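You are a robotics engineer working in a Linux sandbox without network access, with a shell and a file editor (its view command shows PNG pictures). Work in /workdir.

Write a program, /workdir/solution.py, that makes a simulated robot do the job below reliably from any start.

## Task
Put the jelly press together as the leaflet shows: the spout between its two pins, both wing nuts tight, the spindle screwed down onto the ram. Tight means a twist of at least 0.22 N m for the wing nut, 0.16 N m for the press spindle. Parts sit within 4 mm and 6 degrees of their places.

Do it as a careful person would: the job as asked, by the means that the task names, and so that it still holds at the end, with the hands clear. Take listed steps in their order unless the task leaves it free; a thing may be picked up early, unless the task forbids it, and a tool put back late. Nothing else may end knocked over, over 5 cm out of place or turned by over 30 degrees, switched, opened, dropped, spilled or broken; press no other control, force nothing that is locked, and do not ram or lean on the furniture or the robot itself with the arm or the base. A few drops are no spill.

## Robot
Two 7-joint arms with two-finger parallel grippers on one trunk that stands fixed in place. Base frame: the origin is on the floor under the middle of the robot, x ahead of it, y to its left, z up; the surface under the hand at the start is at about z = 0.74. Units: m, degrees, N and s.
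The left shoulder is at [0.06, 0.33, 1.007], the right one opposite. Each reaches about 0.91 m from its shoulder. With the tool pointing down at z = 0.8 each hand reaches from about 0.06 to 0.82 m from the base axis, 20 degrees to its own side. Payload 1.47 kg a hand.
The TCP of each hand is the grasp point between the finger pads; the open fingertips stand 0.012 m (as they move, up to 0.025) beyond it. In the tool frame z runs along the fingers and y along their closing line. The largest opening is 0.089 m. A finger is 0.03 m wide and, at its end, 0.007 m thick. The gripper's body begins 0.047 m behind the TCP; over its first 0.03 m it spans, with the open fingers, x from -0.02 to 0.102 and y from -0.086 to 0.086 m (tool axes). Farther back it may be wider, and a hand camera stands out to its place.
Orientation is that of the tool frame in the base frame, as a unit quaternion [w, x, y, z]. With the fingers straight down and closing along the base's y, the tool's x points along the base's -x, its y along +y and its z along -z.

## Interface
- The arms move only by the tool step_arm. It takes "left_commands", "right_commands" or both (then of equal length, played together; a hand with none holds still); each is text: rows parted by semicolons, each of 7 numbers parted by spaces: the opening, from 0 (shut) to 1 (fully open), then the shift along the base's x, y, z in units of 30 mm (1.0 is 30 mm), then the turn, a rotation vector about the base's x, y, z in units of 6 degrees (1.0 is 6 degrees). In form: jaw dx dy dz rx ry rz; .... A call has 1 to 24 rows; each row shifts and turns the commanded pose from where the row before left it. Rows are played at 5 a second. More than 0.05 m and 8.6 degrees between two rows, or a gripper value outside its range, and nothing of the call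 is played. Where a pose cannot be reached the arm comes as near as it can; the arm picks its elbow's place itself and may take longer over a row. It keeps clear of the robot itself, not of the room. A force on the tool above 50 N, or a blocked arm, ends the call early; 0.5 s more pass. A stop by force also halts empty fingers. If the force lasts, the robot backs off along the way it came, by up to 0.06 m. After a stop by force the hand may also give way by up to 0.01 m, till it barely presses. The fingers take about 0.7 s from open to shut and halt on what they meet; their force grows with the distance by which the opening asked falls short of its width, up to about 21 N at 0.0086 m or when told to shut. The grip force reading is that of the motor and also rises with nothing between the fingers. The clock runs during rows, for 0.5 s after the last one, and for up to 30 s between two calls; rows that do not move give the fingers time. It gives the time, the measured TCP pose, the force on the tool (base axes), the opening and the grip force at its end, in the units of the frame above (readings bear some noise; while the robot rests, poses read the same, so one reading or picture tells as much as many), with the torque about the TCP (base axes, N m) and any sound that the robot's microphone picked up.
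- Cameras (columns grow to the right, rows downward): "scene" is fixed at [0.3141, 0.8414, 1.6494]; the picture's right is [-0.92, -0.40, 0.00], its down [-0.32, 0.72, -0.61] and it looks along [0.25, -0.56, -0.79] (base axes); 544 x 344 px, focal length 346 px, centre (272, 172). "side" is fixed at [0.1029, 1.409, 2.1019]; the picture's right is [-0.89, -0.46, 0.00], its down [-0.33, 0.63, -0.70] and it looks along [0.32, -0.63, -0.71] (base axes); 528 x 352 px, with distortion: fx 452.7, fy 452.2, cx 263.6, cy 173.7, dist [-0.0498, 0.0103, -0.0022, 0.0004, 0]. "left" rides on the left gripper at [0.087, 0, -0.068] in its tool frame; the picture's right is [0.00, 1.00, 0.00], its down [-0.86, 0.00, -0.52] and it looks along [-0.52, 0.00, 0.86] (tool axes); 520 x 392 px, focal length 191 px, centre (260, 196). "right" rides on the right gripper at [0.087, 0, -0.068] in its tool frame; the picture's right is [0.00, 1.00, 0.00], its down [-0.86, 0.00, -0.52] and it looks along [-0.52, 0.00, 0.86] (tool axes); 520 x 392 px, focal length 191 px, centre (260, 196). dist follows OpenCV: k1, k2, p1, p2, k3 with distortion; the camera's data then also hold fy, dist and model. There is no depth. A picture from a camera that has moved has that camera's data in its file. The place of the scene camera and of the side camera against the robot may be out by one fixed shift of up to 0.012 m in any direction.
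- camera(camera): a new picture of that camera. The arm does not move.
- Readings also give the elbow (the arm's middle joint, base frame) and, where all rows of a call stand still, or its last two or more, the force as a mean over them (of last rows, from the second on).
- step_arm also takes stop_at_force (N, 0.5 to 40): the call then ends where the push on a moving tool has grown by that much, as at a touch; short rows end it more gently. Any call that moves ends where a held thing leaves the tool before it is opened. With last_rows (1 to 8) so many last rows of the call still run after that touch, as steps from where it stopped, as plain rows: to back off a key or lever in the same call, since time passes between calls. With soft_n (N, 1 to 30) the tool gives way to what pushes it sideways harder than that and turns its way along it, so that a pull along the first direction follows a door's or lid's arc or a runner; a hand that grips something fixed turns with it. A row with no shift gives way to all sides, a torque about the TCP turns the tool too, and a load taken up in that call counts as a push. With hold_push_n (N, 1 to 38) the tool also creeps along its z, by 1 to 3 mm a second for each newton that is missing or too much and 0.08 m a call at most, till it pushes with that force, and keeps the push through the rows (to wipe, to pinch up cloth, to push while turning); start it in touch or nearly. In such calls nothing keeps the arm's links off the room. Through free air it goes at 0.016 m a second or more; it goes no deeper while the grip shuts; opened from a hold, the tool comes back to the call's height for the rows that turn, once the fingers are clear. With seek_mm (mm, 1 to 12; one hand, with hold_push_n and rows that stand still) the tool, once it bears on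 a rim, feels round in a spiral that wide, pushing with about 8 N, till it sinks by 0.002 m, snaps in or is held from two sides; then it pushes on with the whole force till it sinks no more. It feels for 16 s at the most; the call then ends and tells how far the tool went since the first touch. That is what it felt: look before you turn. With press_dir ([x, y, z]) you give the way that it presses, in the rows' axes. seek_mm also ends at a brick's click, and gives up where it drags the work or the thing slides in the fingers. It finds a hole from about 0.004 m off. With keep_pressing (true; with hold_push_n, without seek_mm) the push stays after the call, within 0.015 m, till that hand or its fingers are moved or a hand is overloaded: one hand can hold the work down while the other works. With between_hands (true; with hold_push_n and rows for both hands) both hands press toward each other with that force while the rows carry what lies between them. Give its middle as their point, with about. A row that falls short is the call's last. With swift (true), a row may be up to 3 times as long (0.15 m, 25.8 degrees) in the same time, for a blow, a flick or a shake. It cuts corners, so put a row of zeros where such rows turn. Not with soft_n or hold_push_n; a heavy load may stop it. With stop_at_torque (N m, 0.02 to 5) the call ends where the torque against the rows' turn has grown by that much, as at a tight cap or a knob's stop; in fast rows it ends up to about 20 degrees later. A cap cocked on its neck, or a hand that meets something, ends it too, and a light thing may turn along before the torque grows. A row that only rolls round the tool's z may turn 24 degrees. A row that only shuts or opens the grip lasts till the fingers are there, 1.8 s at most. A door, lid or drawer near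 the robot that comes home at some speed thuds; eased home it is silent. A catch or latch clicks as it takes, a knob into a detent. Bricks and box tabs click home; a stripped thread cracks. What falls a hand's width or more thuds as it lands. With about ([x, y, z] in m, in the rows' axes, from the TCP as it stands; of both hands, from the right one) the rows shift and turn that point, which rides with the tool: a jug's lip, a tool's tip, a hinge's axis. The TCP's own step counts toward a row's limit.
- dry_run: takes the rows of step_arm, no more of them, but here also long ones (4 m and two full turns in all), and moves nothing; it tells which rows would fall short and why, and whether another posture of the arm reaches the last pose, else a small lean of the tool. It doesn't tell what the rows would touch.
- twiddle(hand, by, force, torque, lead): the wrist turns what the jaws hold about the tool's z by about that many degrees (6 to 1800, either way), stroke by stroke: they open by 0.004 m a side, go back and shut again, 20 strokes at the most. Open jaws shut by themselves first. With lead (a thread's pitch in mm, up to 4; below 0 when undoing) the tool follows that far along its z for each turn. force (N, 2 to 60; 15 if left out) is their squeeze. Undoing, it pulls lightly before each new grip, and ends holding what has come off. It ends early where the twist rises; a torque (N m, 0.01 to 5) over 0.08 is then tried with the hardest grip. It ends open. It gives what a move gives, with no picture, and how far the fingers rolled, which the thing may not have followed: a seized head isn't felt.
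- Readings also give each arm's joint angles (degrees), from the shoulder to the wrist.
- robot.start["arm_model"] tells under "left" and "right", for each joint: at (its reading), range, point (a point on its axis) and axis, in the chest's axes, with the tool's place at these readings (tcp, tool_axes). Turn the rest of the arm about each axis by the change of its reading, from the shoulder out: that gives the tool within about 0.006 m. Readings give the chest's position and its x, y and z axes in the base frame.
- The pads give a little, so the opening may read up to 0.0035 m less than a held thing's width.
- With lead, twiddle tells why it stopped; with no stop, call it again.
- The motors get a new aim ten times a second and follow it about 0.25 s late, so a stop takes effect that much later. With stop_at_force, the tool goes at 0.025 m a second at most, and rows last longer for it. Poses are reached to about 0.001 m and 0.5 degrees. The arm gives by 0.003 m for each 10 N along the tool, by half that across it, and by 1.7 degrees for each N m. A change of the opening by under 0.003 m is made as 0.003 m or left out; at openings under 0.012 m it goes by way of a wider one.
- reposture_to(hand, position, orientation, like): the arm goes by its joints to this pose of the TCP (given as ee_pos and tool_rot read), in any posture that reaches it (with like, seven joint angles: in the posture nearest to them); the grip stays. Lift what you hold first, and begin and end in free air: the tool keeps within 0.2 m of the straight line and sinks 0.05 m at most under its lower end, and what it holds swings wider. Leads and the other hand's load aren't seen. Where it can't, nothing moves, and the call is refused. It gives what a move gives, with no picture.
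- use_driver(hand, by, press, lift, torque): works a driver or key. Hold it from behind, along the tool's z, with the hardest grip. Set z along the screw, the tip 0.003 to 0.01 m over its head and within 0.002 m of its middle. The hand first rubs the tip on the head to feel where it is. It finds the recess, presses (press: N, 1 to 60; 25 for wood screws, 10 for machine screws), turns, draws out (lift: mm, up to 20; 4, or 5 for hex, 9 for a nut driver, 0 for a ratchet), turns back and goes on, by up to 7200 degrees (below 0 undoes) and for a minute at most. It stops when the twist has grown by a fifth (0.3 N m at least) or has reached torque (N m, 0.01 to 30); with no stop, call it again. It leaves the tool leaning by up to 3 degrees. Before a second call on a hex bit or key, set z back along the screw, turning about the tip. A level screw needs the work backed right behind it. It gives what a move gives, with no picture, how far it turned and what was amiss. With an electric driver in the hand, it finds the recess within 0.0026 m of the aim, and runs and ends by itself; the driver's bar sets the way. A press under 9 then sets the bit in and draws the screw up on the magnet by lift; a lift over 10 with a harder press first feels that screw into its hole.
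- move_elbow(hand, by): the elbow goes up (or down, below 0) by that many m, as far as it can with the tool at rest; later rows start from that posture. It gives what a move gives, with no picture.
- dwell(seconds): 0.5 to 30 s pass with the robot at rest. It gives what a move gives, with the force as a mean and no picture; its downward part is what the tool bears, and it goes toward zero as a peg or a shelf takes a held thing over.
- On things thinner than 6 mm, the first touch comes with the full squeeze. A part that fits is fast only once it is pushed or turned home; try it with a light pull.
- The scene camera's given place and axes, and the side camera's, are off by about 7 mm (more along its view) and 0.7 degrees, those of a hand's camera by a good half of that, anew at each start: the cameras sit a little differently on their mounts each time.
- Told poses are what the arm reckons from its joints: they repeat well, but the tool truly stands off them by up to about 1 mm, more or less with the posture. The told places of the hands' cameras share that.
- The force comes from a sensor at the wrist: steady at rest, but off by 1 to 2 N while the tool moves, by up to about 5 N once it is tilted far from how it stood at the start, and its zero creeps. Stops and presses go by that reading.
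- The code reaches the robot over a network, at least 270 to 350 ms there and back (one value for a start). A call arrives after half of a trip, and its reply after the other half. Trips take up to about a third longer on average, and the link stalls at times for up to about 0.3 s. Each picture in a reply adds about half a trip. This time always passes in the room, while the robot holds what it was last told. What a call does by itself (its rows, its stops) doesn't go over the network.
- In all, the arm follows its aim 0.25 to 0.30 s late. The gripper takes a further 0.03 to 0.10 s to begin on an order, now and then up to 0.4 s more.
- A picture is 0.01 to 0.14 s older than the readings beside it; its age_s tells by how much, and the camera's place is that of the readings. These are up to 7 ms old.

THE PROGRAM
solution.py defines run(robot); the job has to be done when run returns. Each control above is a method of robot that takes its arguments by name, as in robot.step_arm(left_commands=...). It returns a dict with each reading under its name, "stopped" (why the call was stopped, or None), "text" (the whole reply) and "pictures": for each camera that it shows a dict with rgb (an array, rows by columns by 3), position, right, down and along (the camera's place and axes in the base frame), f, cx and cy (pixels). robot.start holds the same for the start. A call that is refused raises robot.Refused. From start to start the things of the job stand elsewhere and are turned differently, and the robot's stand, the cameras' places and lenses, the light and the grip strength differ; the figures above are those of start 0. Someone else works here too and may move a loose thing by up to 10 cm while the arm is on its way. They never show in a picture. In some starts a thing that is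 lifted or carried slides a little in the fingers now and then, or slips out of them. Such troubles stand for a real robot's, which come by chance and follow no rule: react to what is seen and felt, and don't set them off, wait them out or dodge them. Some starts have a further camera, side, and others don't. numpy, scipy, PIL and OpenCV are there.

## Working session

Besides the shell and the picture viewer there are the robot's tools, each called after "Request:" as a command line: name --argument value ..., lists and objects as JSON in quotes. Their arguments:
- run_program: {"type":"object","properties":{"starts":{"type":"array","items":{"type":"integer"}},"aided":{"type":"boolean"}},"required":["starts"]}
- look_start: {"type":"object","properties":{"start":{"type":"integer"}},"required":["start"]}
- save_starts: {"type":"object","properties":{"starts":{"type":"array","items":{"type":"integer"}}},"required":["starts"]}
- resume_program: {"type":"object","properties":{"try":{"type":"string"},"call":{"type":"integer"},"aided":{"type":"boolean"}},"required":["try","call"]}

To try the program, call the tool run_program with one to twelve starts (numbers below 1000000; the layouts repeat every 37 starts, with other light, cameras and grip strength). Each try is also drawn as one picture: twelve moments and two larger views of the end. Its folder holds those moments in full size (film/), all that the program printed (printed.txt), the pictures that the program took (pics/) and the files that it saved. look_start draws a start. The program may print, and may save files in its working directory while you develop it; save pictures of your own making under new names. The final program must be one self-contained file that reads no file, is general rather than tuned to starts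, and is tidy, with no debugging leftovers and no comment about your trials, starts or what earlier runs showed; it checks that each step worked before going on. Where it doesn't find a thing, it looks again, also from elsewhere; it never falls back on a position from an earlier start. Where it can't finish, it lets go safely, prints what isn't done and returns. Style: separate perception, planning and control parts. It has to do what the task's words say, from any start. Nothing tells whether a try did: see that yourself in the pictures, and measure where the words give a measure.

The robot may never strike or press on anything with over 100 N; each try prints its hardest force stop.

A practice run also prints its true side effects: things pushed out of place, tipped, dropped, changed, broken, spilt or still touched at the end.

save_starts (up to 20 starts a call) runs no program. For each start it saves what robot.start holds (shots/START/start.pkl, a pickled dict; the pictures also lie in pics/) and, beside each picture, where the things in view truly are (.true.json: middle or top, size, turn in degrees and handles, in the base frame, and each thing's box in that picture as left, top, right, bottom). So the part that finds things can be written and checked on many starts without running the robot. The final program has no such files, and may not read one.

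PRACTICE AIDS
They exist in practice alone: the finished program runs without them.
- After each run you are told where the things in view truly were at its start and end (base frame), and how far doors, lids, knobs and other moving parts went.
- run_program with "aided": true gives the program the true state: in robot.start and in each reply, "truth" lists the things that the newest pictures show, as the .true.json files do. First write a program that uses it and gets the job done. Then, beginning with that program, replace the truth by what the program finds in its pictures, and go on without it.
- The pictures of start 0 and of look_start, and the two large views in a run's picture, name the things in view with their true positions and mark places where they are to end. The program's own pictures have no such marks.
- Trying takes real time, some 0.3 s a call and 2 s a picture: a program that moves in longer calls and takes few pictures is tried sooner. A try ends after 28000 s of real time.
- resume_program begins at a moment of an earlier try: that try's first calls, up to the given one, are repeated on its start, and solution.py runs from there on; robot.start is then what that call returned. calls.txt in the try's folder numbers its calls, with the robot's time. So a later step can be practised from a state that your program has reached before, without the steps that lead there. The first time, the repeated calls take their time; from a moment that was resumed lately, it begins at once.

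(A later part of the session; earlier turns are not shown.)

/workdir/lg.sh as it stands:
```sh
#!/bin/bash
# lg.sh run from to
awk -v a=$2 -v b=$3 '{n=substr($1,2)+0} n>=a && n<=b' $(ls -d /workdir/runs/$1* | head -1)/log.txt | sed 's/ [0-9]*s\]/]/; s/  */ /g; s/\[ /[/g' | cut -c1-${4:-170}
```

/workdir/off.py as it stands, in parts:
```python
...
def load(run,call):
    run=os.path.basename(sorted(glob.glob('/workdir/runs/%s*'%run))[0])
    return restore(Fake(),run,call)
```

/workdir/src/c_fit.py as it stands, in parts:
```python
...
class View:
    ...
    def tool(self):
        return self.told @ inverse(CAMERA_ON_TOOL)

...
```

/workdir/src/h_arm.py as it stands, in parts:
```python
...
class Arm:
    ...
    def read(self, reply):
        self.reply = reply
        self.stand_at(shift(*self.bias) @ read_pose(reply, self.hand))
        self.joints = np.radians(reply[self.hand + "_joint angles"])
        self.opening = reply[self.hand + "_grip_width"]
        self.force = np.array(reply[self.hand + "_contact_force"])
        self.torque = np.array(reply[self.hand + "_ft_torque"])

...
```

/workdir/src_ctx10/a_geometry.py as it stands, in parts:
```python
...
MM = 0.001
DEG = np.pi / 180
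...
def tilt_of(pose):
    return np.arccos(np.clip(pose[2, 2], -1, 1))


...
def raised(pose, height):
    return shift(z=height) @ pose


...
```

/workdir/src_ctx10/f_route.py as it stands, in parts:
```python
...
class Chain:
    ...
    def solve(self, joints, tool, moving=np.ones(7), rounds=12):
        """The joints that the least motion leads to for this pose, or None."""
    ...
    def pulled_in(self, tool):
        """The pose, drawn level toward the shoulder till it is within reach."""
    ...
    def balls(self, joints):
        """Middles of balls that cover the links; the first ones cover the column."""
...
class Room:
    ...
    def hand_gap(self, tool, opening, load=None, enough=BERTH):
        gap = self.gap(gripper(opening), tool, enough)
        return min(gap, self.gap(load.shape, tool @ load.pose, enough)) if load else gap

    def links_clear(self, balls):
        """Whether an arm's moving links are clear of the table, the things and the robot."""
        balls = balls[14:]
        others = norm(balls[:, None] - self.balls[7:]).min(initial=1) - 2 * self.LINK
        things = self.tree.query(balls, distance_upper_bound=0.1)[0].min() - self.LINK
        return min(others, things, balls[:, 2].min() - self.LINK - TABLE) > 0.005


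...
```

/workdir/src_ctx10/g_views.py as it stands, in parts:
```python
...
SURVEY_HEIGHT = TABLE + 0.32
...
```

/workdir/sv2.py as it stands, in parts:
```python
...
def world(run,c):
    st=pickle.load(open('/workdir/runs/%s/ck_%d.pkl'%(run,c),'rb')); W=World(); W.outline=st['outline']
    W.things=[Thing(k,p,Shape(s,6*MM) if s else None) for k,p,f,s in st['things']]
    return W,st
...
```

```bash
cd /workdir && ./lg.sh 041_start342 791 814 170 | cut -c1-170 | grep -v "CHECKP" | head -50; echo; ./lg.sh 041_start361 813 850 170 | grep -v CHECKP | head -60
```

```text
[791] . l 7x[0. 0. 35. 0. 0. 0.] p [587.3 61.8 986.8] F [-0.4, 0.2, -0.2] T [-0.03, -0.05, 0.01] w54.7 g0 
[791] TIGHT nut True -0.152
[791] TAKE left nut [0.421 -0.238 0.754] tilt 133 lean 20 width 0.022 opening 0.044
[792] . l 22x[-142.8 -252.5 0. 23.8 -14.4 -153.9] p [444.8 -190.6 987.1] F [-0.2, 0.1, 0.3] T [-0.02, -0.03, 0.0] w44.0 g0 
[793] . l 5x[-27.4 -48.2 -0.3 9.6 -2.5 -28. ] p [417.3 -238.2 986.2] F [0.0, 0.1, 0.5] T [-0.02, 0.02, -0.01] w44.0 g0 
[794] confirm nut 0.480 [-0.316 0.445 0. ] 0.520 [-0.233 0.912 0. ] [0. 0. 2.404]
[795] . l 3x[-0.1 0.1 0. 0.1 -0.2 1.8] p [417.3 -238.5 986.7] F [-0.1, 0.1, 0.3] T [-0.02, -0.01, -0.01] w44.0 g0 
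[796] . l 10x[-0.1 0.4 -179.5 -0. 0.4 0.1] {'stop_at_force': 10} p [416.6 -237.8 806.7] F [-0.2, -0.2, 0.5] T [0.02, -0.01, 0.02] w44.0 g0 
[797] confirm nut 0.490 [0.29 -0.24 0. ] 0.490 [0.339 -0.289 0. ] [0. 0. -0.397]
[798] . l 3x[0.5 -0.5 -3.7 0.1 -0. 0. ] p [418.2 -238.7 803.1] F [-0.3, 0.1, 0.3] T [-0.02, -0.04, 0.0] w44.0 g0 
[799] . l 7x[-1.1 0.4 -23. 0.1 -0. 0.1] {'stop_at_force': 4} p [416.7 -238.2 779.8] F [-0.4, -0.2, 0.3] T [0.02, -0.05, 0.02] w44.0 g0 
[800] . l 3x[0. 0. 0. 0. 0. 0.] p [416.4 -238.5 781.1] F [-0.4, -1.2, 1.8] T [-0.08, -0.05, -0.01] w12.7 g28 
[801] . l 9x[0. 0. 30. 0. 0. 0.] {'stop_at_force': 8} p [416.6 -238.1 810.6] F [-0.2, 0.0, -0.3] T [-0.01, -0.02, 0.0] w12.7 g28 
[802] inhand nut 0.140 0.230 [3.4 -0. 9.4] [-0. 0. 0.] MOVED
[803] . l 22x[32.8 548.9 91.7 60. -10.1 -48.6] p [449.8 311.1 901.7] F [-0.2, -0.3, 0.1] T [-0.01, 0.02, 0.02] w12.5 g27 
[804] inhand nut 0.160 0.170 [0. 0.1 -0. ] [-0. 0. 0.] 
[804] off [-0.373 74.173 102.452] [-0.015 -0.074 0.158]
[805] . l 3x[-0.4 0.3 0. -0.1 -0.1 -0.1] p [449.9 310.8 901.8] F [-0.3, -0.2, 0.2] T [-0.01, 0.02, 0.01] w12.5 g28 
[806] . l 23x[-0.5 0.6 -102.6 -0.1 -0. -0.1] {'stop_at_force': 4} p [450. 310.9 799.2] F [-0.4, 0.2, 0.0] T [-0.03, -0.01, -0.03] w12.5 g28 
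[807] inhand nut 0.110 0.170 [-0. -1.7 1.2] [-0.1 0. 0. ] MOVED
[807] off [-0.547 12.349 17.497] [0.085 0.303 -0.071]
[808] . l 3x[-0.5 0.2 0. 0.3 0.1 -0.1] p [449.8 312. 799. ] F [-0.5, 0.1, 0.0] T [-0.04, -0.01, -0.04] w12.5 g28 
[809] . l 5x[-0.3 -0.9 -13.3 -0.2 -0.1 0.5] {'stop_at_force': 4} p [449. 310.5 786. ] F [-0.3, 0.3, 0.0] T [-0.05, 0.01, -0.04] w12.5 g28 
[810] inhand nut 0.170 0.170 [0. 0. -0.] [-0. 0. 0.] 
[810] off [-0.381 5.699 5.954] [0.149 0.27 -0.028]
[811] . l 3x[0.7 0.8 -0.3 0.3 -0. -0.1] {'stop_at_force': 4} p [450. 311.1 784.9] F [-0.4, 0.0, 0.3] T [-0.04, 0.04, -0.02] w12.5 g28 
[812] . l 10x[0. 0. -11.4 0. 0. 0. ] {'stop_at_force': 4} p [450.4 311. 774. ] F [-0.3, 0.6, 0.3] T [-0.1, 0.03, -0.07] w12.5 g28 
[812] LEFT -7.496
[813] . l 3x[0. 0. 0. 0. 0. 0.] p [450.4 311. 774. ] F [-0.3, 0.5, 0.7] T [-0.09, 0.03, -0.06] w21.6 g0 
[814] . l 6x[0. 0. 26.7 0. 0. 0. ] p [449.4 311. 801. ] F [-0.3, 0.0, 0.6] T [-0.04, 0.04, -0.01] w21.6 g0 
[814] RELAY to [0.464 0.332 0.745] 36.000
[814] LOST the left hand finds no clear way
[814] LOST the left hand finds no clear way
[814] LOST the left hand finds no clear way
[814] LOST the left hand finds no clear way
[814] LOST the left hand finds no clear way
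[814] LOST the left hand finds no clear way
[814] LOST the left hand finds no clear way
[814] LOST the left hand finds no clear way
[814] LOST the left hand finds no clear way
[814] LOST the left hand finds no clear way
[814] LOST the left hand finds no clear way
[814] LOST the left hand finds no clear way
[814] LOST the left hand finds no clear way
[814] LOST the left hand finds no clear way
[814] LOST the left hand finds no clear way
[814] TROUBLE the next part can't be got into its place

[813] . l 2x[-0.6 0.1 0.7 0.1 0.2 -0.2] {'stop_at_force': 10} p [299.8 550.2 1080.3] F [0.3, -0.7, 0.9] T [0.11, 0.04, 0.06] w55.2 g0 
[813] TAKE right spindle [0.79 -0.164 0.764] tilt 90 lean 20 width 0.053 opening 0.075
[814] . r 20x[466.3 390.7 0. 13.4 -15.4 -14.6] p [766.8 -160.4 1078.7] F [0.8, -0.9, 0.0] T [0.11, 0.1, 0.06] w74.7 g0 
[815] confirm spindle 0.590 [0.081 0.679 0. ] 0.610 [0.291 1.326 0. ] [0. 0. -0.504]
[816] . r 3x[1.2 1.6 0. 0.1 0.1 0.1] p [767.8 -157.8 1079.5] F [0.6, -0.8, 0.4] T [0.11, 0.08, 0.06] w74.7 g0 
[817] . r 14x[45.6 10. -258.7 -0.2 -0.1 0.1] {'stop_at_force': 10} p [813.4 -147.9 821.5] F [0.7, -0.8, 0.2] T [0.1, 0.09, 0.07] w74.7 g0 
[818] confirm spindle 0.480 [0.344 -0.174 0. ] 0.480 [0.444 -0.191 0. ] [-0. -0. 0.062]
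[819] . r 3x[0. 0.4 -4.5 0.2 0.1 -0.3] p [813.3 -147.8 817.5] F [0.8, -0.8, 0.2] T [0.1, 0.1, 0.06] w74.7 g0 
[820] . r 10x[0.1 0.3 -39.9 0.2 0.2 0.1] {'stop_at_force': 4} p [813. -147.8 777.6] F [0.8, -0.9, 0.4] T [0.11, 0.11, 0.07] w74.7 g0 
[821] . r 3x[0. 0. 0. 0. 0. 0.] p [813. -147.7 777.7] F [0.8, -0.8, 0.4] T [0.11, 0.12, 0.08] w54.1 g26 
[822] . r 9x[0. 0. 30. 0. 0. 0.] {'stop_at_force': 8} p [813.3 -147. 807.2] F [0.8, -0.9, -0.5] T [0.12, 0.09, 0.06] w54.1 g27 
[823] inhand spindle 0.580 0.600 [0.1 -0. -0.3] [-0. 0. 0.] 
[824] . r 20x[-145.5 -107.3 85.4 1. 7.2 94.6] p [680.3 -246.3 893.3] F [1.2, -1.1, 0.7] T [0.13, 0.13, 0.02] w0.0 g22 stopped in row 18 (right hand): the held thing left 
[824] LOST the spindle slipped out of the fingers
[825] . r 12x[-3.6 -14.9 86.4 -12. -14.7 32.6] p [676.9 -261. 980.5] F [0.7, -1.0, 0.3] T [0.15, 0.07, 0.01] w88.8 g0 
[827] . r 16x[27.5 8.6 -0.5 0. -0.2 -94.9] p [704.1 -252.3 979.4] F [0.9, -1.3, 0.3] T [0.19, 0.11, 0.01] w88.8 g0 
[829] . r 19x[0.4 -35.1 0.4 0.1 -0.2 -119.8] p [704.3 -287.2 979.9] F [1.1, -0.9, 0.3] T [0.15, 0.14, 0.0] w88.8 g0 
[830] found spindle [((0.67), ([0.766, -0.143, 0.778]), 179), ((0.04), ([0.569, -0.158, 0.788]), 0)]
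[830] LOST there is no way to move the spindle
[831] . r 7x[16.5 113.7 0.1 0.1 -0.3 -0.2] p [720.4 -173.7 980. ] F [0.9, -1.0, 0.3] T [0.15, 0.11, 0.0] w88.8 g0 
[833] . r 19x[-7.6 30.1 -0.1 0.2 0.2 120. ] p [713. -143.3 979.9] F [1.0, -1.2, 0.5] T [0.18, 0.12, 0.0] w88.8 g0 
[835] . r 16x[0.2 -0.8 -0.1 0.1 -0.2 95.1] p [713.3 -144.9 979.5] F [1.0, -1.2, 0.3] T [0.19, 0.14, -0.01] w88.8 g0 
[836] found spindle [((0.66), ([0.766, -0.143, 0.777]), 180)]
[836] LOST there is no way to move the spindle
[837] . r 4x[-0.2 0.6 0.4 -0. 0. 0.3] p [713.2 -144.9 980.5] F [0.8, -1.2, 0.3] T [0.19, 0.1, -0.01] w88.8 g0 
[839] . r 16x[-0.3 1.3 -0.5 -0. 0.1 -95.2] p [713.3 -142.4 979.6] F [0.9, -1.0, 0.2] T [0.16, 0.12, 0.01] w88.8 g0 
[841] . r 19x[7.6 -31.1 0.4 -0.1 -0.1 -120.1] p [720.9 -173.8 980.3] F [0.8, -1.2, 0.5] T [0.19, 0.1, 0.0] w88.8 g0 
[842] found spindle [((0.65), ([0.766, -0.143, 0.778]), 179)]
[842] LOST there is no way to move the spindle
[843] . r 4x[-0.2 -0.1 -0.5 0. -0.1 0.1] p [720.8 -173.7 979.5] F [1.0, -1.1, 0.4] T [0.15, 0.13, 0.0] w88.8 g0 
[845] . r 19x[-7.9 29.8 0.2 0.1 -0. 120.1] p [711.8 -143.6 980. ] F [0.8, -1.1, 0.4] T [0.16, 0.1, 0.0] w88.8 g0 
[847] . r 16x[1.4 -1. -0.2 -0.1 -0.1 95. ] p [713.3 -145. 979.6] F [0.8, -0.9, 0.3] T [0.14, 0.1, 0.0] w88.8 g0 
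[848] found spindle [((0.68), ([0.766, -0.143, 0.778]), 179)]
[848] LOST there is no way to move the spindle
[849] . r 4x[0.2 0.7 0.7 -0.2 -0. -0.1] p [713.8 -144.2 980.1] F [0.7, -1.0, 0.4] T [0.17, 0.09, 0.01] w88.8 g0 
```

```bash
cd /workdir && cat off.py show.py ed.py; cat src/c_fit.py | head -150
```

```text
"""offline restore of a checkpoint"""
import os,sys
os.makedirs('/tmp/off',exist_ok=True); os.chdir('/tmp/off')
import glob
exec(''.join(open(f).read() for f in sorted(glob.glob('/workdir/src/*.py')))+open('/workdir/devtail.py').read())
def note(*a): print(" ".join("%.3f" % x if isinstance(x, float) else str(x) for x in a).replace("np.float64", "").replace("array", ""))
class Fake:
    Refused=Exception; start=None
def load(run,call):
    run=os.path.basename(sorted(glob.glob('/workdir/runs/%s*'%run))[0])
    return restore(Fake(),run,call)
"""show.py run call[,call..] [scale] [crop half px] [kind]: the program's pictures with the beliefs at the next look overlaid"""
from dev import *
from mont import mont
import os
def getview(run,c):
    d='/workdir/runs/'+run; m=pickle.load(open(f'{d}/v_{c}.pkl','rb'))
    L=Lens(); L.error=m['lens']; t=m['told']
    v=View(dict(rgb=cv2.imdecode(m['png'],1)[...,::-1],f=m['focal'],cx=m['centre'][0]+.5,cy=m['centre'][1]+.5,right=t[:3,0],down=t[:3,1],along=t[:3,2],position=t[:3,3]),L,m['opening'])
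    return v,[Thing(k,p) for k,p in m.get('after',m['things'])]
if __name__=='__main__':
    run=sys.argv[1]; sc=float(sys.argv[3]) if len(sys.argv)>3 else 1.5; h=int(sys.argv[4]) if len(sys.argv)>4 else 0; ims=[]
    for c in sys.argv[2].split(','):
        v,K=getview(run,int(c.rstrip('r')))
        if v is None: continue
        tip=carry(v.tool,(0,0,float(sys.argv[5]) if len(sys.argv)>5 else 0.04))
        ims.append(draw(v,[] if c.endswith('r') else K,sc,(tip,h) if h else None))
    mont(ims,'v/a.png',max(1,min(len(ims),int(1900/ims[0].shape[1]))),1)
def sub(f,a,b,n=1):
    f='/workdir/'+f; s=open(f).read(); assert s.count(a)>=1,(f,a); open(f,'w').write(s.replace(a,b,n))
def between(f,a,b,new):
    f='/workdir/'+f; s=open(f).read(); i=s.index(a); j=s.index(b,i+1) if b else len(s); open(f,'w').write(s[:i]+new+s[j:])


# =============================================================================================
# Perception: pictures, and fitting part models to their edges
# =============================================================================================

CAMERA_ON_TOOL = np.array([[0.0, -0.8560, -0.5170, 0.0866],
                           [1.0, 0.0, 0.0, 0.0],
                           [0.0, -0.5170, 0.8560, -0.0674],
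                           [0.0, 0.0, 0.0, 1.0]])

# How a pose may be off: each column is one likely shift and turn, in the base's axes.
FLAT = np.diag([0.02, 0.02, 0, 0, 0, 0.3])
ROUND = np.diag([0.02, 0.02, 0, 0, 0, 0])
LOOSE = np.diag([0.02, 0.02, 0.01, 0.2, 0.2, 0.3])
UPWARD = np.diag([0, 0, MM, 0, 0, 0])

# How a camera may be off, in its own axes, once its picture of the fingers is right.
MOUNT_SPREAD = np.diag([0.5 * MM, 0.5 * MM, 1.5 * MM] + [0.4 * DEG] * 3)
MOUNT_SPREAD[:3, 3:] = np.cross(carry(inverse(CAMERA_ON_TOOL), 0.005 * Z), 0.4 * DEG * np.eye(3)).T

# How each paint looks against the table: the mean and spread of its brightness; then for redness
# and for yellowness the value at the table's brightness, its slope with brightness, its spread.
PALETTE = {
    "table": (0.0, 0.25, 0.0, -0.07, 0.018, -0.01, -0.22, 0.04),
    "green": (-0.55, 0.45, -0.29, 0.35, 0.11, -0.22, -0.29, 0.05),
    "white": (0.33, 0.22, -0.04, -0.07, 0.025, -0.27, -0.19, 0.045),
    "grey": (-0.6, 0.55, -0.09, 0.02, 0.04, -0.375, -0.04, 0.06),
    "black": (-1.8, 0.45, -0.09, 0.0, 0.035, -0.38, 0.0, 0.05),
    "oak": (-0.8, 0.48, 0.12, -0.12, 0.036, -0.025, -0.27, 0.056),
    "walnut": (-0.9, 0.42, 0.17, -0.13, 0.04, -0.2, -0.2, 0.06),
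    "red": (-1.2, 0.53, 0.13, -0.515, 0.1, -0.14, -0.18, 0.08),
}


class Thing:
    """A part in the room: its kind, its model and where it is believed to be."""

    def __init__(self, kind, pose, shape=None):
        self.kind, self.pose = kind, pose
        self.shape = shape or SHAPES[kind]
        self.fitted = False

    @property
    def middle(self):
        return carry(self.pose, self.shape.middle)

    @property
    def cloud(self):
        return carry(self.pose, self.shape.cloud)

    def moved(self, pose):
        return Thing(self.kind, pose, self.shape)

    def entry(self, starts, ends, grow=-0.3 * MM):
        """The share of each way, from start to end, after which it enters the thing; else 1."""
        starts = np.broadcast_to(starts, ends.shape)
        ways, offsets = ends - starts, self.middle - starts
        along = np.clip(np.sum(ways * offsets, 1) / np.sum(ways * ways, 1), 0, 1)
        near = norm(ways * along[:, None] - offsets) < self.shape.radius + abs(grow)
        shares = np.ones(len(ends))
        if near.any():
            back = inverse(self.pose)
            shares[near] = self.shape.entry(carry(back, starts[near]), carry(back, ends[near]), grow)
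        return shares


def ground_under(things, points, top=TABLE + 0.06):
    """The height of what lies under each point, from a given height down."""
    ends = points * (1, 1, 0) + TABLE * Z
    shares = [thing.entry(ends + (top - TABLE) * Z, ends, 0) for thing in things]
    return top + (TABLE - top) * np.min([np.ones(len(points))] + shares, 0)


class Lens:
    """How a hand's camera truly sits against its told place."""

    def __init__(self):
        self.error, self.hands = np.eye(4), {}


class View:
    """One picture from a hand's camera."""

    def __init__(self, picture, lens, opening):
        self.rgb = np.asarray(picture["rgb"], np.float32) / 255
        self.lens, self.opening = lens, opening
        self.focal = picture["f"]
        self.centre = np.array([picture["cx"], picture["cy"]]) - 0.5
        self.told = np.eye(4)
        self.told[:3] = np.array([picture[k] for k in ("right", "down", "along", "position")]).T
        left, _, right = np.linalg.svd(self.told[:3, :3])
        self.told[:3, :3] = left @ right

    @property
    def tool(self):
        return self.told @ inverse(CAMERA_ON_TOOL)

    @property
    def pose(self):
        return self.told @ self.lens.error

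    @property
    def eye(self):
        return origin(self.pose)

    def project(self, points):
        """Pixel places and depths of points."""
        local = carry(inverse(self.pose), points)
        depth = np.maximum(local[..., 2], 1e-3)
        return self.centre + self.focal * local[..., :2] / depth[..., None], depth

    def slopes(self, points):
        """How the pixel places of points change as these move: one 2 x 3 matrix for each."""
        pixels, depth = self.project(points)
        axes = self.pose[:3, :3].T
        return ((self.focal * axes[:2] - (pixels - self.centre)[..., None] * axes[2])
                / depth[:, None, None])

    def at_height(self, pixels, z):
        """Where the rays through pixels meet a level plane."""
        flat = (np.asarray(pixels, float) - self.centre) / self.focal
        rays = np.concatenate([flat, np.ones_like(flat[..., :1])], -1) @ self.pose[:3, :3].T
        return self.eye + rays * ((z - self.eye[2]) / np.minimum(rays[..., 2], -1e-3))[..., None]

    def sample(self, image, pixels, how=cv2.INTER_LINEAR):
        grid = np.asarray(pixels, np.float32)
        flat = grid.reshape(-1, 2)
        padded = np.zeros((-(-len(flat) // 512) * 512 + 512, 2), np.float32)
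        padded[:len(flat)] = flat
        values = cv2.remap(image, padded.reshape(-1, 512, 2), None, how,
                           borderMode=cv2.BORDER_REPLICATE)
        return values.reshape(-1, *image.shape[2:])[:len(flat)].reshape(
            grid.shape[:-1] + image.shape[2:])

    def silhouette(self, solids, pose):
        mask = np.zeros(self.rgb.shape[:2], np.uint8)
        pixels, depth = self.project(carry(pose, np.vstack(solids)))
        pixels = np.c_[(pixels * 8).round(), depth > 0.01].astype(np.int32)
        for corners in np.split(pixels, np.cumsum([len(s) for s in solids[:-1]])):
            corners = corners[corners[:, 2] > 0, :2]
            if len(corners) > 2:
                cv2.fillConvexPoly(mask, cv2.convexHull(corners), 1, shift=3)
        return mask

    def covered(self, things, margin=1):
        """The pixels that things cover, with a margin in pixels."""
        mask = np.zeros(self.rgb.shape[:2], np.uint8)
        for thing in things:
            mask |= self.silhouette(thing.shape.solids, thing.pose)
```

```bash
cd /workdir && export OMP_NUM_THREADS=1 && cat > q6.py <<'E'
exec(open('/workdir/off.py').read())
job=load('041_start342',814)
arm=job.arms['left']; print(np.degrees(arm.joints), arm.tool, arm.opening)
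for t in job.world.things:
    if not t.fitted or t.kind=='stand': print(t.kind,t.middle,round(tilt_of(t.pose)/DEG))
room=job.room(arm)
goal=arm.chain.pulled_in(raised(arm.tool, max(SURVEY_HEIGHT - arm.tool[2, 3], 0)))
j=arm.joints
for h in np.arange(0,0.27,0.02):
    p=raised(arm.tool,h); j2=arm.chain.solve(j,p); 
    print(round(h,2), round(room.hand_gap(p,arm.opening)/MM,1), None if j2 is None else (np.degrees(j2).round(), room.links_clear(arm.chain.balls(j2))))
    if j2 is not None: j=j2
print(np.degrees(arm.chain.limits))
E
python q6.py
```

```text
[ -26.1    2.6   44.2  158.3 -115.1   44.9 -114.4] [[-0.519  0.507  0.688  0.449]
 [ 0.855  0.292  0.43   0.311]
 [ 0.017  0.811 -0.584  0.801]
 [ 0.     0.     0.     1.   ]] 0.0216
stand [0.598 0.175 0.845] 0
rack [ 0.485 -0.101  0.751] 0
board [ 0.545 -0.253  0.757] 0
spindle [ 0.64  -0.251  0.788] 0
clutter [0.94  0.095 0.89 ] 0
clutter [ 1.    -0.345  0.86 ] 0
nut [0.471 0.335 0.751] 0
0.0 20.0 (array([ -26.,    3.,   44.,  158., -115.,   45., -114.]), np.True_)
0.02 20.0 (array([ -27.,   -4.,   44.,  159., -112.,   39., -117.]), np.True_)
0.04 20.0 (array([ -27.,  -11.,   43.,  160., -108.,   34., -121.]), np.True_)
0.06 20.0 (array([ -26.,  -17.,   42.,  160., -103.,   28., -127.]), np.True_)
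0.08 20.0 (array([ -26.,  -22.,   40.,  161.,  -97.,   24., -133.]), np.True_)
0.1 20.0 (array([ -25.,  -27.,   38.,  162.,  -90.,   21., -142.]), np.True_)
0.12 20.0 (array([ -23.,  -32.,   35.,  163.,  -81.,   19., -151.]), np.True_)
0.14 20.0 (array([ -19.,  -35.,   31.,  163.,  -72.,   19., -161.]), np.True_)
0.16 20.0 (array([ -15.,  -37.,   28.,  163.,  -65.,   21., -169.]), np.True_)
0.18 20.0 None
0.2 20.0 None
0.22 20.0 None
0.24 20.0 None
0.26 20.0 None
[[-175.  175.]
 [-116.  118.]
 [-175.  175.]
 [  -3.  181.]
 [-175.  175.]
 [ -95.  178.]
 [-175.  175.]]
```

```bash
cd /workdir && export OMP_NUM_THREADS=1 && python show.py 041_start361 823,829r,829 1.2 && sed -n 150,353p src/c_fit.py
```

```text
Traceback (most recent call last):
  File "/workdir/show.py", line 13, in <module>
    v,K=getview(run,int(c.rstrip('r')))
        ~~~~~~~^^^^^^^^^^^^^^^^^^^^^^^^
  File "/workdir/show.py", line 6, in getview
    d='/workdir/runs/'+run; m=pickle.load(open(f'{d}/v_{c}.pkl','rb'))
                                          ~~~~^^^^^^^^^^^^^^^^^^^^^^^
FileNotFoundError: [Errno 2] No such file or directory: '/workdir/runs/041_start361/v_829.pkl'
```

View /workdir/v/a.png

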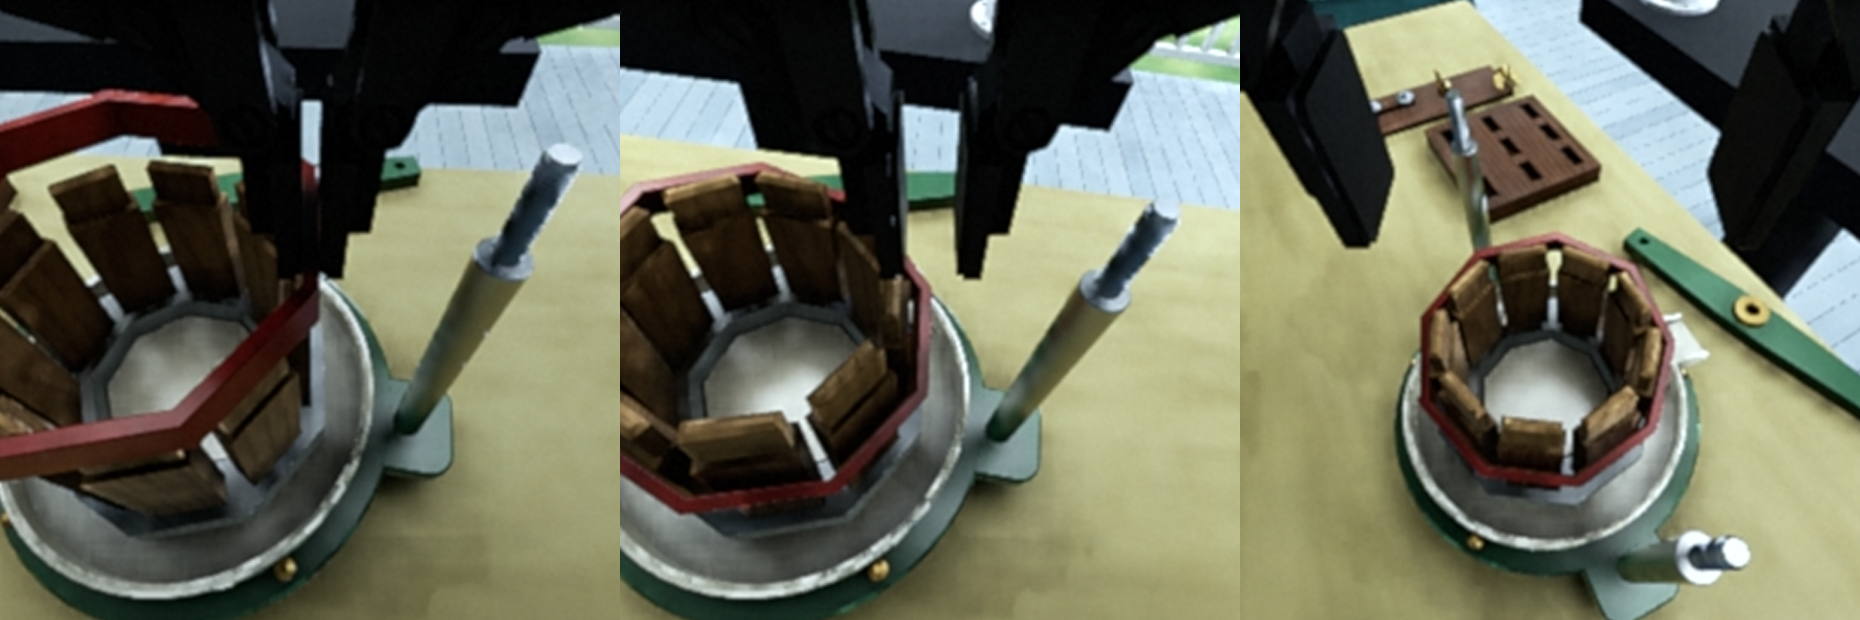

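```bash
cd /workdir && export OMP_NUM_THREADS=1 && python show.py 041_start361 823,828r,830 1.2; sed -n 150,353p src/c_fit.py
```

```text
            mask |= self.silhouette(thing.shape.solids, thing.pose)
        return cv2.dilate(mask, np.ones((2 * margin + 1,) * 2, np.uint8))

    @property
    def hand(self):
        """The pixels that the camera's own gripper covers."""
        shape = gripper(self.opening)
        if shape not in self.lens.hands:
            mask = self.silhouette(shape.solids[:11], self.tool)
            self.lens.hands[shape] = cv2.dilate(mask, np.ones((9, 9), np.uint8))
        return self.lens.hands[shape]

    def tones(self):
        """Each pixel's brightness, redness and yellowness, as logarithms, against the table's."""
        red, green, blue = np.log(cv2.GaussianBlur(self.rgb, (3, 3), 0.6) + 0.03).transpose(2, 0, 1)
        tones = np.dstack([(red + green + blue) / 3, red - green, green - blue])
        some = tones[::3, ::3][self.hand[::3, ::3] == 0]
        table = np.array([-0.5, 0.09, 0.41])
        for spread in ((0.6, 0.13, 0.17), (0.5, 0.07, 0.1), (0.5, 0.05, 0.08)):
            alike = some[norm((some - table) / spread) < 1]
            if len(alike) > 100:
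                table = np.median(alike, 0)
        return (tones - table).astype(np.float32)

    @cached_property
    def paints(self):
        """For each paint, how likely each pixel is to show it; a speck is unlike its surround."""
        light, red, yellow = self.tones().transpose(2, 0, 1)
        noise = 1 + 0.5 * np.minimum(light, 0) ** 2
        odds = {}
        for name, (mean, spread, *lines) in PALETTE.items():
            square = ((light - mean) / spread) ** 2
            for tone, (at, slope, width) in zip((red, yellow), (lines[:3], lines[3:])):
                square += ((tone - at - slope * light) / (width * noise)) ** 2
            odds[name] = (1 + square / 8) ** -5.5 / (spread * lines[2] * lines[5] * noise ** 2)
        total = sum(odds.values()) + 2
        paints = {name: value / total for name, value in odds.items()}
        surround = cv2.medianBlur((self.rgb * 255).astype(np.uint8), 41) / np.float32(255)
        contrast = np.log((cv2.GaussianBlur(self.rgb, (3, 3), 0.6) + 0.1) / (surround + 0.1))
        paints["speck"] = 1 - np.exp(-np.sum(contrast ** 2, -1) / np.float32(0.12))
        return {name: (255 * share).astype(np.uint8) for name, share in paints.items()}

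    def paint(self, names, pixels=None):
        """How likely some pixels, or all, are to show any of the named paints."""
        return sum(self.paints[name] if pixels is None else self.sample(self.paints[name], pixels)
                   for name in names) / np.float32(255)

    def imagined(self, tool):
        """The same camera at another pose of the tool, to tell what it would show."""
        other = copy.copy(self)
        other.told = tool @ CAMERA_ON_TOOL
        return other

    def shows(self, points, others=()):
        """Which points lie in the picture, clear of the gripper and of other things."""
        pixels, depth = self.project(points)
        limit = np.array(self.rgb.shape[1::-1]) - 5
        seen = (depth > 0.03) & np.all((pixels > 4) & (pixels < limit), -1)
        seen &= self.sample(self.hand, pixels, cv2.INTER_NEAREST) == 0
        for other in others:
            seen[seen] = other.entry(self.eye, points[seen]) == 1
        return seen


def visible_edges(view, thing, others):
    """Indices of the thing's edge points that should show in the view."""
    index = thing.shape.outline(carry(inverse(thing.pose), view.eye))
    points = carry(thing.pose, thing.shape.edges.points[index])
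    return index[view.shows(points, [o for o in others if o is not thing])]


def edge_normals(view, thing, index):
    """Edge points in the room, their pixel places, picture normals and the normals' slopes."""
    points = carry(thing.pose, thing.shape.edges.points[index])
    slopes = view.slopes(points)
    tangent = np.einsum("nij,nj->ni", slopes, thing.shape.edges.along[index] @ thing.pose[:3, :3].T)
    normal = unit(tangent[:, ::-1] * (1, -1))
    return points, view.project(points)[0], normal, np.einsum("ni,nij->nj", normal, slopes)


def find_edges(view, pixels, normal, reach):
    """Offset and contrast of the likeliest picture edge across each expected one."""
    steps = np.arange(-np.ceil(2 * reach) - 2, np.ceil(2 * reach) + 2.1, 0.5)
    line = pixels[:, None] + steps[:, None] * normal[:, None]
    side = (normal[:, ::-1] * (1, -1))[:, None]
    colours = sum(view.sample(view.rgb, line + k * side, cv2.INTER_CUBIC) for k in (-1, 0, 1)) / 3
    light = 0.15 + (colours[:, 3:] + colours[:, :-3]).mean(-1) / 2
    contrast = norm(colours[:, 3:] - colours[:, :-3])
    steps = steps[:-3] + 0.75
    before, here, after = contrast[:, :-2], contrast[:, 1:-1], contrast[:, 2:]
    relative = here / light[:, 1:-1]
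    merit = np.where((here >= before) & (here > after),
                     relative / (relative + 0.4) * np.exp(-0.5 * (steps[1:-1] / reach) ** 2), 0)
    best = np.arange(len(pixels)), merit.argmax(1)
    bend = np.minimum((before - 2 * here + after)[best], -1e-6)
    offset = steps[1:-1][best[1]] + np.clip(0.25 * (before - after)[best] / bend, -0.25, 0.25)
    return offset, np.where(merit[best] > 0, relative[best], 0)


def aim_lens(views):
    """Shift the lens of some pictures with open jaws till the fingers show where they are."""
    view, fingers = views[0], Thing("fingers", views[0].tool, open_fingertips())
    light = np.percentile([each.rgb.mean(-1) for each in views], 75, 0)
    light = np.clip(3 * light / np.median(light) - 1, 0, 1).astype(np.float32)
    edges = fingers.shape.edges
    first, second = (np.sum(normals * (origin(CAMERA_ON_TOOL) - edges.points), 1) > 0
                     for normals in (edges.first, edges.second))
    rim = np.flatnonzero((first != second) & (edges.points[:, 2] > -0.02))
    for step, count, blur in ((3, 6, 4), (1, 3, 1.5), (0.3, 3, 1), (0.1, 3, 1)):
        shifts = box(*[step * np.arange(-count, count + 1)] * 3)
        points, _, normal, _ = edge_normals(view, fingers, rim)
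        pixels = view.project(points - shifts[:, None] @ view.pose[:3, :3].T)[0]
        outer, inner = (view.sample(cv2.GaussianBlur(light, (0, 0), blur), pixels + side * normal)
                        for side in (blur, -blur))
        view.lens.error = view.lens.error @ shift(*shifts[np.abs(outer - inner).sum(1).argmax()])
    view.lens.hands.clear()


def twist_rows(slopes, points, centre):
    return np.hstack([slopes, np.cross(points - centre, slopes)])


def twisted(pose, step, centre):
    return shift(*step[:3]) @ turned_about(centre, step[3:]) @ pose


def fit(things, spreads, views, others=(), reaches=(4, 2.8, 2, 1.4, 1, 1), lenses=()):
    """Move things, and any given lenses, until their edges lie on those in the pictures.

    Each round looks for edges within one of the reaches, in pixels.
    """
    spread = block_diag(*spreads, *[MOUNT_SPREAD] * len(lenses))
    total, shown = np.zeros(len(spread)), {}
    for count, reach in enumerate(reaches):
        matrix, vector = np.zeros((len(spread),) * 2), np.zeros(len(spread))
        for (i, thing), view in itertools.product(enumerate(things), views):
            if count % 3 == 0:
                shown[i, view] = visible_edges(view, thing, {*things, *others})
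            if len(shown[i, view]) < 4:
                continue
            points, pixels, normal, slopes = edge_normals(view, thing, shown[i, view])
            offset, contrast = find_edges(view, pixels, normal, reach)
            weight = (contrast ** 2 / (contrast ** 2 + 0.05)
                      / (1 + (offset / (0.6 * reach)) ** 2) ** 2 / reach ** 2)
            rows = np.zeros((len(points), len(spread)))
            rows[:, 6 * i:6 * i + 6] = twist_rows(slopes, points, thing.middle)
            if view.lens in lenses:
                k = 6 * (len(things) + lenses.index(view.lens))
                rows[:, k:k + 6] = -twist_rows(slopes @ view.pose[:3, :3],
                                               carry(inverse(view.pose), points), 0)
            matrix += rows.T @ (rows * weight[:, None])
            vector += rows.T @ (offset * weight)
        step = np.linalg.solve(spread.T @ matrix @ spread + np.eye(len(spread)),
                               spread.T @ vector - total)
        total += step
        moves = (spread @ step).reshape(-1, 6)
        for thing, move in zip(things, moves):
            thing.pose = twisted(thing.pose, move, thing.middle)
        for lens, move in zip(lenses, moves[len(things):]):
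            lens.error = lens.error @ twisted(np.eye(4), move, np.zeros(3))


def hinge(thing, point, vector):
    """The shift and turn of a thing's middle as it turns a little about a point."""
    return np.r_[np.cross(vector, thing.middle - point), vector]


def play_in_hand(thing, tool):
    """How a held thing may be off: it slides down; a wide one also sags and skews on the pads."""
    pads, axes = carry(tool, 0.018 * Z), tool[:3, :3].T
    sag = np.cross(thing.middle - pads, -Z) * 1.5 * DEG / 0.06
    if thing.kind == "spindle":
        sag = axes[1] * 1.5 * DEG
    skew = DEG * (1.0 if thing.shape.radius > 0.06 else 0.05)
    return np.array([np.r_[Z * MM, 0, 0, 0], hinge(thing, pads, sag),
                     np.r_[axes[0] * (0.1 * MM + 0.05 * skew), 0, 0, 0],
                     np.r_[axes[1] * (0.05 * MM + 0.02 * skew), 0, 0, 0],
                     hinge(thing, pads, axes[1] * skew), hinge(thing, pads, axes[2] * skew)]).T


def edge_support(thing, views, others=()):
    """The share of the thing's expected edges that the pictures confirm, and their number."""
    marks = [np.zeros(0)]
    for view in views:
        index = visible_edges(view, thing, others)
        if len(index):
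            _, pixels, normal, _ = edge_normals(view, thing, index)
            offset, contrast = find_edges(view, pixels, normal, 1.0)
            marks.append(contrast ** 2 / (contrast ** 2 + 0.03) * np.exp(-(offset / 1.0) ** 2))
    marks = np.concatenate(marks)
    return marks.sum() / (len(marks) + 5), len(marks)


def find_disc(view, guess, radius, reach):
    """The middle of the plainest and clearest level disc within some reach of a guess."""
    offsets = reach / 20 * box(range(-20, 21), range(-20, 21), (0,)) / MM
    spots = guess + offsets[norm(offsets) < reach]
    middle, inner, outer = (
        view.sample(view.rgb, view.project(spots[:, None] + circle(share * radius))[0],
                    cv2.INTER_CUBIC) for share in (0, 0.73, 1.33))
    face = (middle + inner).mean(1, keepdims=True) / 2
    rim, blots = (norm(inner - other) / (0.15 + face.mean(-1)) for other in (outer, face))
    scores = np.mean(rim / (rim + 0.25) - blots / (blots + 0.25), 1)
    return spots[np.argmax(scores - 0.07 * (norm(spots - guess) / reach) ** 2)]
```

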